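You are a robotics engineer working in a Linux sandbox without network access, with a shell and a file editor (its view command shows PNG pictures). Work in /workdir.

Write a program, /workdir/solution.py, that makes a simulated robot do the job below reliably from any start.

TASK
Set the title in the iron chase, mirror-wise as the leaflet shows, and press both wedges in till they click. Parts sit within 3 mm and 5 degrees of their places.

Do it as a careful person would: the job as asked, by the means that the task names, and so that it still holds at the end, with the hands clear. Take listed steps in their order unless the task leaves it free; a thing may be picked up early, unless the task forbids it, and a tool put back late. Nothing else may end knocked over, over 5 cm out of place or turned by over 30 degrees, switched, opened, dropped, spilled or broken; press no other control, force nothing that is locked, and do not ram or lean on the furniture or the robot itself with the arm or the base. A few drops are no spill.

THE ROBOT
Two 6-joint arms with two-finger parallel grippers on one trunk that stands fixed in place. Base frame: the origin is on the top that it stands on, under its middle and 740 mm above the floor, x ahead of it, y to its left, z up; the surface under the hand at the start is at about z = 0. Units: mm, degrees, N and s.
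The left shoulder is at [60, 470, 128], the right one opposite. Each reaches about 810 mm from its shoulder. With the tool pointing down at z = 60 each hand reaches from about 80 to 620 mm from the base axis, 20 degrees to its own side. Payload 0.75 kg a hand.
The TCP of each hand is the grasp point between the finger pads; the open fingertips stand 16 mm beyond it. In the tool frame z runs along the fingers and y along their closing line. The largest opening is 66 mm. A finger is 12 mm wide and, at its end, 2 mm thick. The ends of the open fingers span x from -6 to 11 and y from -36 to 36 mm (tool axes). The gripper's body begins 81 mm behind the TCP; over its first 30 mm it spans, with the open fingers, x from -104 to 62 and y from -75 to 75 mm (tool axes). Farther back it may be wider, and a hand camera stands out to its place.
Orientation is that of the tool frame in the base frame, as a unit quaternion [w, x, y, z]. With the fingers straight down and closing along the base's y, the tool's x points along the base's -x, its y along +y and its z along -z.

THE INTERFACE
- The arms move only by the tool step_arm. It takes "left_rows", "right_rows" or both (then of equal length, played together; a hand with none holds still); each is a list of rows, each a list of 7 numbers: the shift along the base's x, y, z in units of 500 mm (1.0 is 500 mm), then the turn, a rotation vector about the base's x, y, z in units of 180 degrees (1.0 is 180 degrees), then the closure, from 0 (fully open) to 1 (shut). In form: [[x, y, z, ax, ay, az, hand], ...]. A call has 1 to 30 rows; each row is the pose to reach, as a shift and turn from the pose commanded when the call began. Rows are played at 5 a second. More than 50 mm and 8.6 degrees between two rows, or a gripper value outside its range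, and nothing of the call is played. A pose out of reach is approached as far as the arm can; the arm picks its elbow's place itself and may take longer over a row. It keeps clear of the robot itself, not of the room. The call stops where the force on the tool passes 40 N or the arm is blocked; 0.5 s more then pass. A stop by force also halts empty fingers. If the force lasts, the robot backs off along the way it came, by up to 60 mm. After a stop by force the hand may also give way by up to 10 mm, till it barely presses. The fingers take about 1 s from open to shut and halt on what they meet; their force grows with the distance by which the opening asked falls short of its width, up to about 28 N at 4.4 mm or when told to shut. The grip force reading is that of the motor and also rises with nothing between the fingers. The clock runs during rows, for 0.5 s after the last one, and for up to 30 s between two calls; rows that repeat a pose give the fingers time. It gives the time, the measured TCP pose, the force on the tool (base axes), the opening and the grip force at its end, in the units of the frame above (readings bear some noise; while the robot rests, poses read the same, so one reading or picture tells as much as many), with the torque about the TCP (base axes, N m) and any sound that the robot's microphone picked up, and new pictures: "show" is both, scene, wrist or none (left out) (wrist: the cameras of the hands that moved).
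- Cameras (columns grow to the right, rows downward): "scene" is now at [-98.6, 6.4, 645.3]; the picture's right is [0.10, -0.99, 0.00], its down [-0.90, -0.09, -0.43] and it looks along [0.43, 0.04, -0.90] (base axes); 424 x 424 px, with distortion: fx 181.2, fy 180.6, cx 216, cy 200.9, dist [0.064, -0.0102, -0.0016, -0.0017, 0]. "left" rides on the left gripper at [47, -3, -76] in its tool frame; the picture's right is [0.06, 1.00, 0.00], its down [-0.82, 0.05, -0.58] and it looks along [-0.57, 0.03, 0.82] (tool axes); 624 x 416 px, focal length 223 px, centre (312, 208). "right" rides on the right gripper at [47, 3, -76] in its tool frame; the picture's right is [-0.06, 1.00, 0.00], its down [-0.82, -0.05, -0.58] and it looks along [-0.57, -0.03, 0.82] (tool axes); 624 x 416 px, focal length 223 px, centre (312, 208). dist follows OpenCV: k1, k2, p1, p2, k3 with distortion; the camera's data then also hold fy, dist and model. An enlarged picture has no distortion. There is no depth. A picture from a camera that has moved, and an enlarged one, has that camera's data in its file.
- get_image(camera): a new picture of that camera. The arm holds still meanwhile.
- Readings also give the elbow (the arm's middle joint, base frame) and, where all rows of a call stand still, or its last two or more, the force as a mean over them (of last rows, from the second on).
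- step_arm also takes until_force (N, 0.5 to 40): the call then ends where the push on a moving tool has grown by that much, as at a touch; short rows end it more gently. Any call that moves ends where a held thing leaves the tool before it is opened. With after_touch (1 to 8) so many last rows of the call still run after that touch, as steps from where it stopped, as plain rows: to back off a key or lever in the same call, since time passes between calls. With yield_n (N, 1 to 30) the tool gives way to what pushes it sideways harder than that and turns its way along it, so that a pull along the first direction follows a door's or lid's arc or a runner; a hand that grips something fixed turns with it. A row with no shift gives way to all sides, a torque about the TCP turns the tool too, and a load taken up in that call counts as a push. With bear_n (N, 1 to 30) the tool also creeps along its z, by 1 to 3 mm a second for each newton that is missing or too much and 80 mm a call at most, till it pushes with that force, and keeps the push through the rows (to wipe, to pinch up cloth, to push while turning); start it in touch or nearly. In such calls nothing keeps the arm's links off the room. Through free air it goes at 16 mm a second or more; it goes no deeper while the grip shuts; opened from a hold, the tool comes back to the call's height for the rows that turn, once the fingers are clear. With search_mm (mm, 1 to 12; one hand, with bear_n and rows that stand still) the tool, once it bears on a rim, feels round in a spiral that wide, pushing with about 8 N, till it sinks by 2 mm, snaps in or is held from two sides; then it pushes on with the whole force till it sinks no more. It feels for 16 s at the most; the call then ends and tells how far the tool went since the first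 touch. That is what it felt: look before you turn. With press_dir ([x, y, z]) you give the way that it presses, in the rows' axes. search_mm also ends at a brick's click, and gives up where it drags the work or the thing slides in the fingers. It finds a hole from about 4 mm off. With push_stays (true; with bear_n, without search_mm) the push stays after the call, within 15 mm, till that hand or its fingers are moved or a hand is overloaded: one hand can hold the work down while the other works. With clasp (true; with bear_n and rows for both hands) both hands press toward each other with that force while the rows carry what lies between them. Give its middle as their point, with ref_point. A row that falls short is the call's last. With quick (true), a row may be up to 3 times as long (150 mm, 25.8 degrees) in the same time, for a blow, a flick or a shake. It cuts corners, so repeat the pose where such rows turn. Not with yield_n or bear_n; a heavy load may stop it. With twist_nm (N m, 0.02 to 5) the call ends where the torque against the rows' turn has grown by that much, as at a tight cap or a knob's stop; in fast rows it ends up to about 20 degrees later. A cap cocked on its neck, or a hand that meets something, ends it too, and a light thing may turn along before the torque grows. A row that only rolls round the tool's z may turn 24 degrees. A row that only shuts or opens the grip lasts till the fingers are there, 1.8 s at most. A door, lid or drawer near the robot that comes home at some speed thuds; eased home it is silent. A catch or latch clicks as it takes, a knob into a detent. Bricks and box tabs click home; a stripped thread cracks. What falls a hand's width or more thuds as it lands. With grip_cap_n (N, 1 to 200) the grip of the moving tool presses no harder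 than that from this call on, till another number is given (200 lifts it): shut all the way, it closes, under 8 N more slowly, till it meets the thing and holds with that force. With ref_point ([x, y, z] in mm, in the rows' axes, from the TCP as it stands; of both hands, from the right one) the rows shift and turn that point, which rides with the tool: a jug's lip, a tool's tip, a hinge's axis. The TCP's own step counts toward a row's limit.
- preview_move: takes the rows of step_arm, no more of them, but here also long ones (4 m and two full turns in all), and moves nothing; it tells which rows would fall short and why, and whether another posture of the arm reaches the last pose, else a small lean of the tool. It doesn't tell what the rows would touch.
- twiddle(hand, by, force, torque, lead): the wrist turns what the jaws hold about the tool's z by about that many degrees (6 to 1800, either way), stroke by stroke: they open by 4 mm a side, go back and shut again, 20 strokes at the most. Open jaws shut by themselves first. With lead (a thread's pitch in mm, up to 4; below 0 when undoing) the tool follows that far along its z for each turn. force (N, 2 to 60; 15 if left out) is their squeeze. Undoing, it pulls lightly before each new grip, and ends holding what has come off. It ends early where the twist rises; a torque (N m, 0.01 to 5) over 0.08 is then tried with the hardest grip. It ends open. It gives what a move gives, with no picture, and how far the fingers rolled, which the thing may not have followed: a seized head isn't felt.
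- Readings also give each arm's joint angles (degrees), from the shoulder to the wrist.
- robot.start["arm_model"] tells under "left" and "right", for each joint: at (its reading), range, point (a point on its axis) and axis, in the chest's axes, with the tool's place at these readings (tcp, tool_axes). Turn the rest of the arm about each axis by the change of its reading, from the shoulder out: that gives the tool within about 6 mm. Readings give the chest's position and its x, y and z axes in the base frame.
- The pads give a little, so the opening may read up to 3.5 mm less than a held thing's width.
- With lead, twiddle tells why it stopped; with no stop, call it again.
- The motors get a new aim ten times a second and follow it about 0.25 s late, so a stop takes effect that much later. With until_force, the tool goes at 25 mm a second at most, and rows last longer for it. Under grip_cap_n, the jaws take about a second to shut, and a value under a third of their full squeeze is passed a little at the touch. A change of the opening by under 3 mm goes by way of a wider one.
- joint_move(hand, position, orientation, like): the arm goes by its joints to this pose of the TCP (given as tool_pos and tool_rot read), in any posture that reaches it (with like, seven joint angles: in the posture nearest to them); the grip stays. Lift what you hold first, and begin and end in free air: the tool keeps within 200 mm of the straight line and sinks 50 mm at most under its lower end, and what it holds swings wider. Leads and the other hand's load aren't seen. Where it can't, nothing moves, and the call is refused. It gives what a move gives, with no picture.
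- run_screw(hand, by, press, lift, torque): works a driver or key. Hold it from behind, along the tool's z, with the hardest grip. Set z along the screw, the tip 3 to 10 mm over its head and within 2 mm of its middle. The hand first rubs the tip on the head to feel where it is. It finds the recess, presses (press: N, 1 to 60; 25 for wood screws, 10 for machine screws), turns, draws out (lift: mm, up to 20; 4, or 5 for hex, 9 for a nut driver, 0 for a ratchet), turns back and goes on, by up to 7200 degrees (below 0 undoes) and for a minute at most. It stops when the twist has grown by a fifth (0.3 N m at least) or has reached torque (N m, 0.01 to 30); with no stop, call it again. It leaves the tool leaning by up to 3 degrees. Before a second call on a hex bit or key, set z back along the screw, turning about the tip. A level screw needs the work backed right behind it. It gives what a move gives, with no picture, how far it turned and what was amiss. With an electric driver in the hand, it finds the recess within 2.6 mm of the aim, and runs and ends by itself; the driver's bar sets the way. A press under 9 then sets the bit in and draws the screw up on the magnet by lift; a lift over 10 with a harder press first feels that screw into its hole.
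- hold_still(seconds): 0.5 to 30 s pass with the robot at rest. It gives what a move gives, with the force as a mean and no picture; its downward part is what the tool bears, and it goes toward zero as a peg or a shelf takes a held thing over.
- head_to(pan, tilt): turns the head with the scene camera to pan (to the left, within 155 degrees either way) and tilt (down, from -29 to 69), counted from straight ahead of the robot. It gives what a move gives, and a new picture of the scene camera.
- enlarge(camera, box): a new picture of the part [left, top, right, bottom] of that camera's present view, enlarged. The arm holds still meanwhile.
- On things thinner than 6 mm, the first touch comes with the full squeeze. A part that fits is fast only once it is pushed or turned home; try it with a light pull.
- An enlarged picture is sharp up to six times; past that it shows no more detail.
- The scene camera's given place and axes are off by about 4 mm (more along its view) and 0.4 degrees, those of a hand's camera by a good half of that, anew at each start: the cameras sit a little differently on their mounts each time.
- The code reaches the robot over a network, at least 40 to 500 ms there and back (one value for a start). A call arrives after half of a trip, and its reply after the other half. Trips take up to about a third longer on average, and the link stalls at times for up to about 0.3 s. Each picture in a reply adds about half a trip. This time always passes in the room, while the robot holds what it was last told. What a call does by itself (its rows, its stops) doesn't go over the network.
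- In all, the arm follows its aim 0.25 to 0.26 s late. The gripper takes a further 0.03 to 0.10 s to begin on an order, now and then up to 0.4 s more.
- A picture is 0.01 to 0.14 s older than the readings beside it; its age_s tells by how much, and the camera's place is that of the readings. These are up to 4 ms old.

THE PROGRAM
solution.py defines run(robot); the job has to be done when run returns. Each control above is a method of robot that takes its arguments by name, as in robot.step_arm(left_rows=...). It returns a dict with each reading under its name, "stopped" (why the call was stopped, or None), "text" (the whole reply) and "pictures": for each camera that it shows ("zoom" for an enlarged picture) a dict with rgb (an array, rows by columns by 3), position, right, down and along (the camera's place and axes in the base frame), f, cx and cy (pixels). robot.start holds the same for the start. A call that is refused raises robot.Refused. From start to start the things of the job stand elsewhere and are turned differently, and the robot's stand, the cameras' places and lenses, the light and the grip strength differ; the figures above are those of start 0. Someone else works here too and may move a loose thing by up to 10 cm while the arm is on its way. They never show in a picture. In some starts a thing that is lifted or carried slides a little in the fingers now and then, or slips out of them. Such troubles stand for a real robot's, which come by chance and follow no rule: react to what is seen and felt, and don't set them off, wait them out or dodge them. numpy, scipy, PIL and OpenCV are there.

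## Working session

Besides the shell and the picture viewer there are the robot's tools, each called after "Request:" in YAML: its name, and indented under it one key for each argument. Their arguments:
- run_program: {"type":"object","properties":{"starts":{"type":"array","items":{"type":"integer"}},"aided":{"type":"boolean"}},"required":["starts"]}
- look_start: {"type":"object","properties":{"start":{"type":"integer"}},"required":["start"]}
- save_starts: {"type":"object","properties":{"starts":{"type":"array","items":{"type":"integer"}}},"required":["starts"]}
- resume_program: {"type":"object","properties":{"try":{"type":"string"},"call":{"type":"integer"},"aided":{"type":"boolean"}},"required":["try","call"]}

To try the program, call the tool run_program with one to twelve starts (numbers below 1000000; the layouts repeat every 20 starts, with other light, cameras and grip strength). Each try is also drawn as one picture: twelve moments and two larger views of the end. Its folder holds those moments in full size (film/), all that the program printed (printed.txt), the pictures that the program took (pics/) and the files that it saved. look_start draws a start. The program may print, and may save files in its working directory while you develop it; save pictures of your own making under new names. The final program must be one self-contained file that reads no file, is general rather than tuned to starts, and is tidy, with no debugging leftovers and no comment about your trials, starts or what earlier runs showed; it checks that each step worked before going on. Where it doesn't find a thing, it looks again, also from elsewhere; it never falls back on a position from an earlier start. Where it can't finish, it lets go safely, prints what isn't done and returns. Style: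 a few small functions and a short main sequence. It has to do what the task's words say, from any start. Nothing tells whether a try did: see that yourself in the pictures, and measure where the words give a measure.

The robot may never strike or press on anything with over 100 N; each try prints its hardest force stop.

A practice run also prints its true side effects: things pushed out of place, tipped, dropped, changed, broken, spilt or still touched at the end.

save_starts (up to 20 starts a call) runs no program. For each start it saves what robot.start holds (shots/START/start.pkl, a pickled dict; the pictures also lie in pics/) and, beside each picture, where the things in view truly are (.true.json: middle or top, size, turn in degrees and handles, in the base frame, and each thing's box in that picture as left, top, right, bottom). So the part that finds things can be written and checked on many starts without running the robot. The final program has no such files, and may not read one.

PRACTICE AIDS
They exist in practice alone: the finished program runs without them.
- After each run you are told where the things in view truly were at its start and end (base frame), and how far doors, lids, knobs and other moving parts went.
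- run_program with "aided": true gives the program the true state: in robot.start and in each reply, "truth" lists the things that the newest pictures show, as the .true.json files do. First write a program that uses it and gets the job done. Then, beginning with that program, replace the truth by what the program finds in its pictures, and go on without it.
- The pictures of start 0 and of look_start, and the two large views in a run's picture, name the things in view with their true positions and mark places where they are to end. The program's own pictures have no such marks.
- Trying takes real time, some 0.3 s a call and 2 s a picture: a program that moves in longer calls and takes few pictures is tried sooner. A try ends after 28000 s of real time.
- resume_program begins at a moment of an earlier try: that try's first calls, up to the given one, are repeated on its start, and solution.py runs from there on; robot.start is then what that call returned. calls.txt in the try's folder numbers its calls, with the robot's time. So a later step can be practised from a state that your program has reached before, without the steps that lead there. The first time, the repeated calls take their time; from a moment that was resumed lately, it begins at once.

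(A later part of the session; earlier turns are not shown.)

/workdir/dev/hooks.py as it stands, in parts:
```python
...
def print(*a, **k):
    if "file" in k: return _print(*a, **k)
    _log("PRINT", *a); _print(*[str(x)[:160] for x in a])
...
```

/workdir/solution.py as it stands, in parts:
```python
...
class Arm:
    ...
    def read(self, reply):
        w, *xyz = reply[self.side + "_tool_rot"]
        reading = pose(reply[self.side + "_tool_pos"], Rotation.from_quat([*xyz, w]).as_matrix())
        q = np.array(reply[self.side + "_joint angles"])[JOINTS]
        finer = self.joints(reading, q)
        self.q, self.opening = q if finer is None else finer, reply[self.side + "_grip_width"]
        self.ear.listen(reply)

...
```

```bash
cd /workdir && cmp solution.py final_049.py && echo SAME && wc -l solution.py && python3 -c "import ast;ast.parse(open('solution.py').read());print('parses')" && grep -nE "open\(|imwrite|imread|pickle|truth|np\.load|np\.save|start[0-9]|run_0|TODO|DEBUG|debug" solution.py; ls runs | tail -30
```

```text
SAME
1466 solution.py
parses
048_start422
048_start423
048_start424
048_start425
048_start426
048_start427
048_start429
048_start435
049_start500
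049_start501
049_start502
049_start503
049_start504
049_start505
049_start506
049_start507
049_start508
049_start509
049_start510
049_start511
050_start512
050_start513
050_start514
050_start515
050_start516
050_start517
050_start518
050_start519
051_start516
052_start516
```

```bash
cd /workdir && sed -n 1,60p solution.py && echo ... && tail -90 solution.py
```

```text
"""Set the title in the iron chase, mirror-wise, and press both wedges home.

The scene camera finds the parts, the chase and what stands in the way. Every grasp and every
insertion is then steered by the hand camera, which measures part and chase against the hand.
Poses are 4 x 4 matrices; units are mm, degrees, N.
"""
import re
from collections import Counter, namedtuple
from contextlib import suppress
from functools import cache, partial
from itertools import islice, product

import cv2
import numpy as np
from numpy.lib.stride_tricks import sliding_window_view
from scipy.ndimage import center_of_mass, gaussian_filter1d, grey_opening, label, maximum_filter, minimum_filter
from scipy.spatial import ConvexHull
from scipy.spatial.transform import Rotation

# ---------------------------------------------------------------------------------------------
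# The job. The chase's frame lies under its middle: x toward the red marks, y toward the wide
# channel. A part's frame is the middle of its body, with the chase's axes once it is set.

CHASE = np.array([176.0, 110.0, 18.0])
FLOOR, CHAMFER_FOOT, CHANNEL_END = 8.0, 16.2, 72.4
TITLE_ROW, ORNAMENT_ROW = 24.0, -28.25
CHANNELS = {TITLE_ROW: 15.7, ORNAMENT_ROW: 11.65}           # middle: half width
MARK_X = (76.2, 84.2)

Kind = namedtuple("Kind", "name size bevel colour turns")   # bevel: round its foot; turns: yaws that look alike
M = Kind("letter M", (29, 30, 20), 0.5, "yellow", (0,))
U = Kind("letter U", (25, 30, 20), 0.5, "yellow", (0,))
B = Kind("letter B", (23, 30, 20), 0.5, "yellow", (0,))
L = Kind("letter L", (21, 30, 20), 0.5, "yellow", (0,))
A = Kind("letter A", (27, 30, 20), 0.5, "yellow", (0,))
ROSETTE = Kind("rosette", (22, 22, 20), 0.5, "yellow", (0, 90, 180, 270))
SPACER = Kind("spacer", (52, 22, 20), 2, "wood", (0, 180))
RED = Kind("red wedge", (16, 30, 22), 3.3, "red", (0, 180))
ORANGE = Kind("orange wedge", (16, 22, 22), 3.3, "orange", (0, 180))
WEDGES = (RED, ORANGE)

Part = namedtuple("Part", "kind pose")
Step = namedtuple("Step", "kind x y")
# In the leaflet's order. A row's first part keeps off the end wall; the next one pushes it there.
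STEPS = (Step(M, -54.2, TITLE_ROW), Step(U, -30.2, TITLE_ROW), Step(B, -5.9, TITLE_ROW),
         Step(L, 16.4, TITLE_ROW), Step(A, 40.7, TITLE_ROW), Step(RED, 63.8, TITLE_ROW),
         Step(SPACER, -42.6, ORNAMENT_ROW), Step(ROSETTE, -8.7, ORNAMENT_ROW),
         Step(SPACER, 28.4, ORNAMENT_ROW), Step(ORANGE, 63.8, ORNAMENT_ROW))


def arc(x, y, rx, ry, first, last):
    return [(x + rx * np.cos(a), y + ry * np.sin(a)) for a in np.radians(np.linspace(first, last, 12))]


STROKE, RELIEF = 3.7, 3.0                                   # a glyph's width and height
GLYPHS = {                                                  # strokes on a type's face, mirrored
    M: [[(-9.5, -10), (-9.5, 10), (0, -4), (9.5, 10), (9.5, -10)]],
    U: [[(-7.1, 10.3)] + arc(0, -3.5, 7.1, 7, 180, 360) + [(7.1, 10.3)]],
    B: [[(6, 0.7), (6, 10.3)] + arc(0, 5.5, 4.8, 4.8, 90, 270) + [(6, 0.7), (6, -10.3)]
        + arc(-0.5, -4.8, 5.6, 5.5, 270, 90)],
...
    missing = len(seen) < sum(step.kind == kind and step not in bench.set for step in STEPS)
    places = [(None, spot) for spot in bench.strays[:5] if missing]
    places += [(known, known.pose[:3, 3]) for known in seen if doubted and kind not in GLYPHS]
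    for known, spot in places:
        part = examine(arms, bench, kind, spot)
        if part and (known is None or tilt_of(part.pose) > 20):
            bench.loose = [other for other in bench.loose if other is not known] + [part]
            bench.standing[disc(spot, max(kind.size) / 2 + 16)] = 0
            grip, place = plan_rescue(arms, bench, part, failed)
            make_way(arms, bench, grip.arm)
            failed[grip] += 1
            pick(bench, part, grip)
            put_down(grip.arm, bench, place)
            failed[grip] -= 1
            return True
    return False


def holds(arm):
    """Whether a part is still between the fingers."""
    if arm.load:
        arm.read(arm.robot.hold_still(seconds=1))
    if arm.opening < 5:
        arm.load = None
    return arm.load is not None


def unload(arm, bench):
    """Lay the held part on the open bench or, failing that, on what lies right under it."""
    for _ in range(3):
        spot = resting_place(arm, bench.heights(), arm.load.kind, inv(arm.load.pose), arm.opening + 9)
        if spot is not None:
            with suppress(Trouble):
                put_down(arm, bench, spot)
        if not holds(arm):
            return
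    depth = clearance(bench.heights(), moved(arm.tool, carried_points(arm)))
    arm.go(shifted(arm.tool, -Z * (max(depth, 0) + 3)), touching=True)
    let_go(arm)


def clear_hand(arm, bench):
    """Rise, put down what is still held, and go to the side."""
    if not holds(arm) and arm.tool[2, 3] < 60:
        arm.grip(arm.opening + 9)
    if arm.tool[2, 3] < 60:
        arm.go(shifted(arm.tool, Z * (75 - arm.tool[2, 3])))
    if arm.load:
        unload(arm, bench)
    park(arm, bench)


def undone(bench, ear):
    return [step for step in STEPS
            if not bench or step not in bench.set or step.kind in WEDGES and step not in ear.clicked]


def work(arms, bench, ear, failed, setbacks):
    """Do the steps that are left, in their order, until a fresh look at the bench is due."""
    for step in undone(bench, ear):
        ear.attend(step)
        if any(wedge.y == step.y for wedge in ear.clicked):
            continue                                        # that row is locked
        if step in bench.set:                               # a wedge that was not heard to click is set anew
            bench.loose.append(Part(step.kind, bench.chase @ bench.set.pop(step).pose))
        elif rescue(arms, bench, step.kind, failed, doubted=step in setbacks):
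            return
        set_part(arms, bench, step, failed)


def run(robot):
    ear, bench, failed, setbacks = Ear(), None, Counter(), Counter()
    arms = [Arm(robot, side, ear) for side in ("left", "right")]
    troubles = (Trouble, robot.Refused, np.linalg.LinAlgError)
    while max(setbacks.values(), default=0) < 12:
        try:
            for arm in arms:
                clear_hand(arm, bench)
            bench = Bench(bench_view(robot, PANS[setbacks[ear.step] % len(PANS)]))
            if not undone(bench, ear):
                print("The title is set, and both wedges have clicked.")
                return
            work(arms, bench, ear, failed, setbacks)
        except troubles as trouble:
            print("Looking again:", trouble)
        setbacks[ear.step] += 1
    for arm in arms:
        with suppress(*troubles):
            clear_hand(arm, bench)
    print("Not done:", ", ".join(step.kind.name for step in undone(bench, ear)))
```

```bash
cd /workdir && for d in runs/051_start516 runs/052_start516; do echo "== $d"; ls $d; echo "-- printed"; head -c 1500 $d/printed.txt; echo; echo "-- calls"; wc -l $d/calls.txt; tail -4 $d/calls.txt | cut -c1-200; done; for d in runs/049_start5* runs/050_start5*; do echo "$d: $(tail -1 $d/printed.txt | cut -c1-100) | relooks: $(grep -c 'Looking again' $d/printed.txt)"; done
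```

```text
== runs/051_start516
calls.txt
film
film.png
printed.txt
solution.py
-- printed
{'tool_pos': [110.4, 330.2, 14.6], 'tool_rot': [-0.255, 0.643, 0.693, 0.205], 'wrist_force': [-2.3, -1.1, 39.0], 'moment': [0.04, -0.07, -0.03], 'grip_width': 37.9, 'grasp_force': 0.0, 'joint angles': [75.4, 7.7, 0.0, 137.4, -4.1, 73.0, -7.8], 'elbow': [85.3, 372.8, 416.1]} None
2 [110.4, 330.2, 14.6] [0.7, -4.8, 31.6] [0.06, 0.02, 0.04] None
4 [110.5, 330.2, 14.7] [1.9, -5.0, 16.6] [0.02, 0.05, 0.09] None
8 [110.1, 331.9, 17.5] [0.9, -3.5, -3.7] [-0.09, -0.1, -0.01] None
12 [108.9, 334.8, 28.8] [0.0, -0.2, -4.8] [-0.07, -0.11, 0.03] None

-- calls
78 runs/051_start516/calls.txt
75 79.2 s step_arm
76 80.4 s step_arm
77 81.6 s step_arm
78 82.8 s step_arm
== runs/052_start516
calls.txt
film
film.png
printed.txt
solution.py
-- printed
{'tool_pos': [110.5, 330.3, 14.8], 'tool_rot': [-0.255, 0.643, 0.692, 0.206], 'wrist_force': [-1.4, -1.2, 2.1], 'moment': [-0.06, -0.1, -0.02], 'grip_width': 37.9, 'grasp_force': 0.0, 'joint angles': [75.4, 7.7, 0.0, 137.4, -4.1, 73.1, -7.8], 'elbow': [85.3, 372.8, 416.1]} stopped in row 2 (left hand): the force on the tool passed its limit at 41 N (the readings are from after the stop); the commanded pose is now the measured one
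2 [110.4, 330.6, 15.2] [-0.3, -1.3, -2.1] [-0.12, -0.07, 0.07] None
4 [109.9, 332.2, 18.7] [0.3, -1.1, -4.1] [-0.11, -0.09, 0.03] None
8 [109.7, 333.8, 26.4] [-1.0, 1.6, -4.3] [-0.14, -0.11, 0.03] None
12 [110.2, 333.3, 38.0] [-0.1, 0.3, -4.0] [-0.11, -0.07, 0.03] None

-- calls
80 runs/052_start516/calls.txt
77 80.3 s step_arm
78 81.5 s step_arm
79 82.7 s step_arm
80 83.9 s step_arm
runs/049_start500: The title is set, and both wedges have clicked. | relooks: 0
runs/049_start501: The title is set, and both wedges have clicked. | relooks: 0
runs/049_start502: The title is set, and both wedges have clicked. | relooks: 0
runs/049_start503: The title is set, and both wedges have clicked. | relooks: 0
runs/049_start504: The title is set, and both wedges have clicked. | relooks: 1
runs/049_start505: The title is set, and both wedges have clicked. | relooks: 1
runs/049_start506: The title is set, and both wedges have clicked. | relooks: 3
runs/049_start507: The title is set, and both wedges have clicked. | relooks: 3
runs/049_start508: The title is set, and both wedges have clicked. | relooks: 0
runs/049_start509: The title is set, and both wedges have clicked. | relooks: 1
runs/049_start510: The title is set, and both wedges have clicked. | relooks: 1
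runs/049_start511: The title is set, and both wedges have clicked. | relooks: 1
runs/050_start512: The title is set, and both wedges have clicked. | relooks: 0
runs/050_start513: The title is set, and both wedges have clicked. | relooks: 1
runs/050_start514: The title is set, and both wedges have clicked. | relooks: 0
runs/050_start515: The title is set, and both wedges have clicked. | relooks: 0
runs/050_start516: The title is set, and both wedges have clicked. | relooks: 1
runs/050_start517: The title is set, and both wedges have clicked. | relooks: 1
runs/050_start518: The title is set, and both wedges have clicked. | relooks: 2
runs/050_start519: The title is set, and both wedges have clicked. | relooks: 1
```

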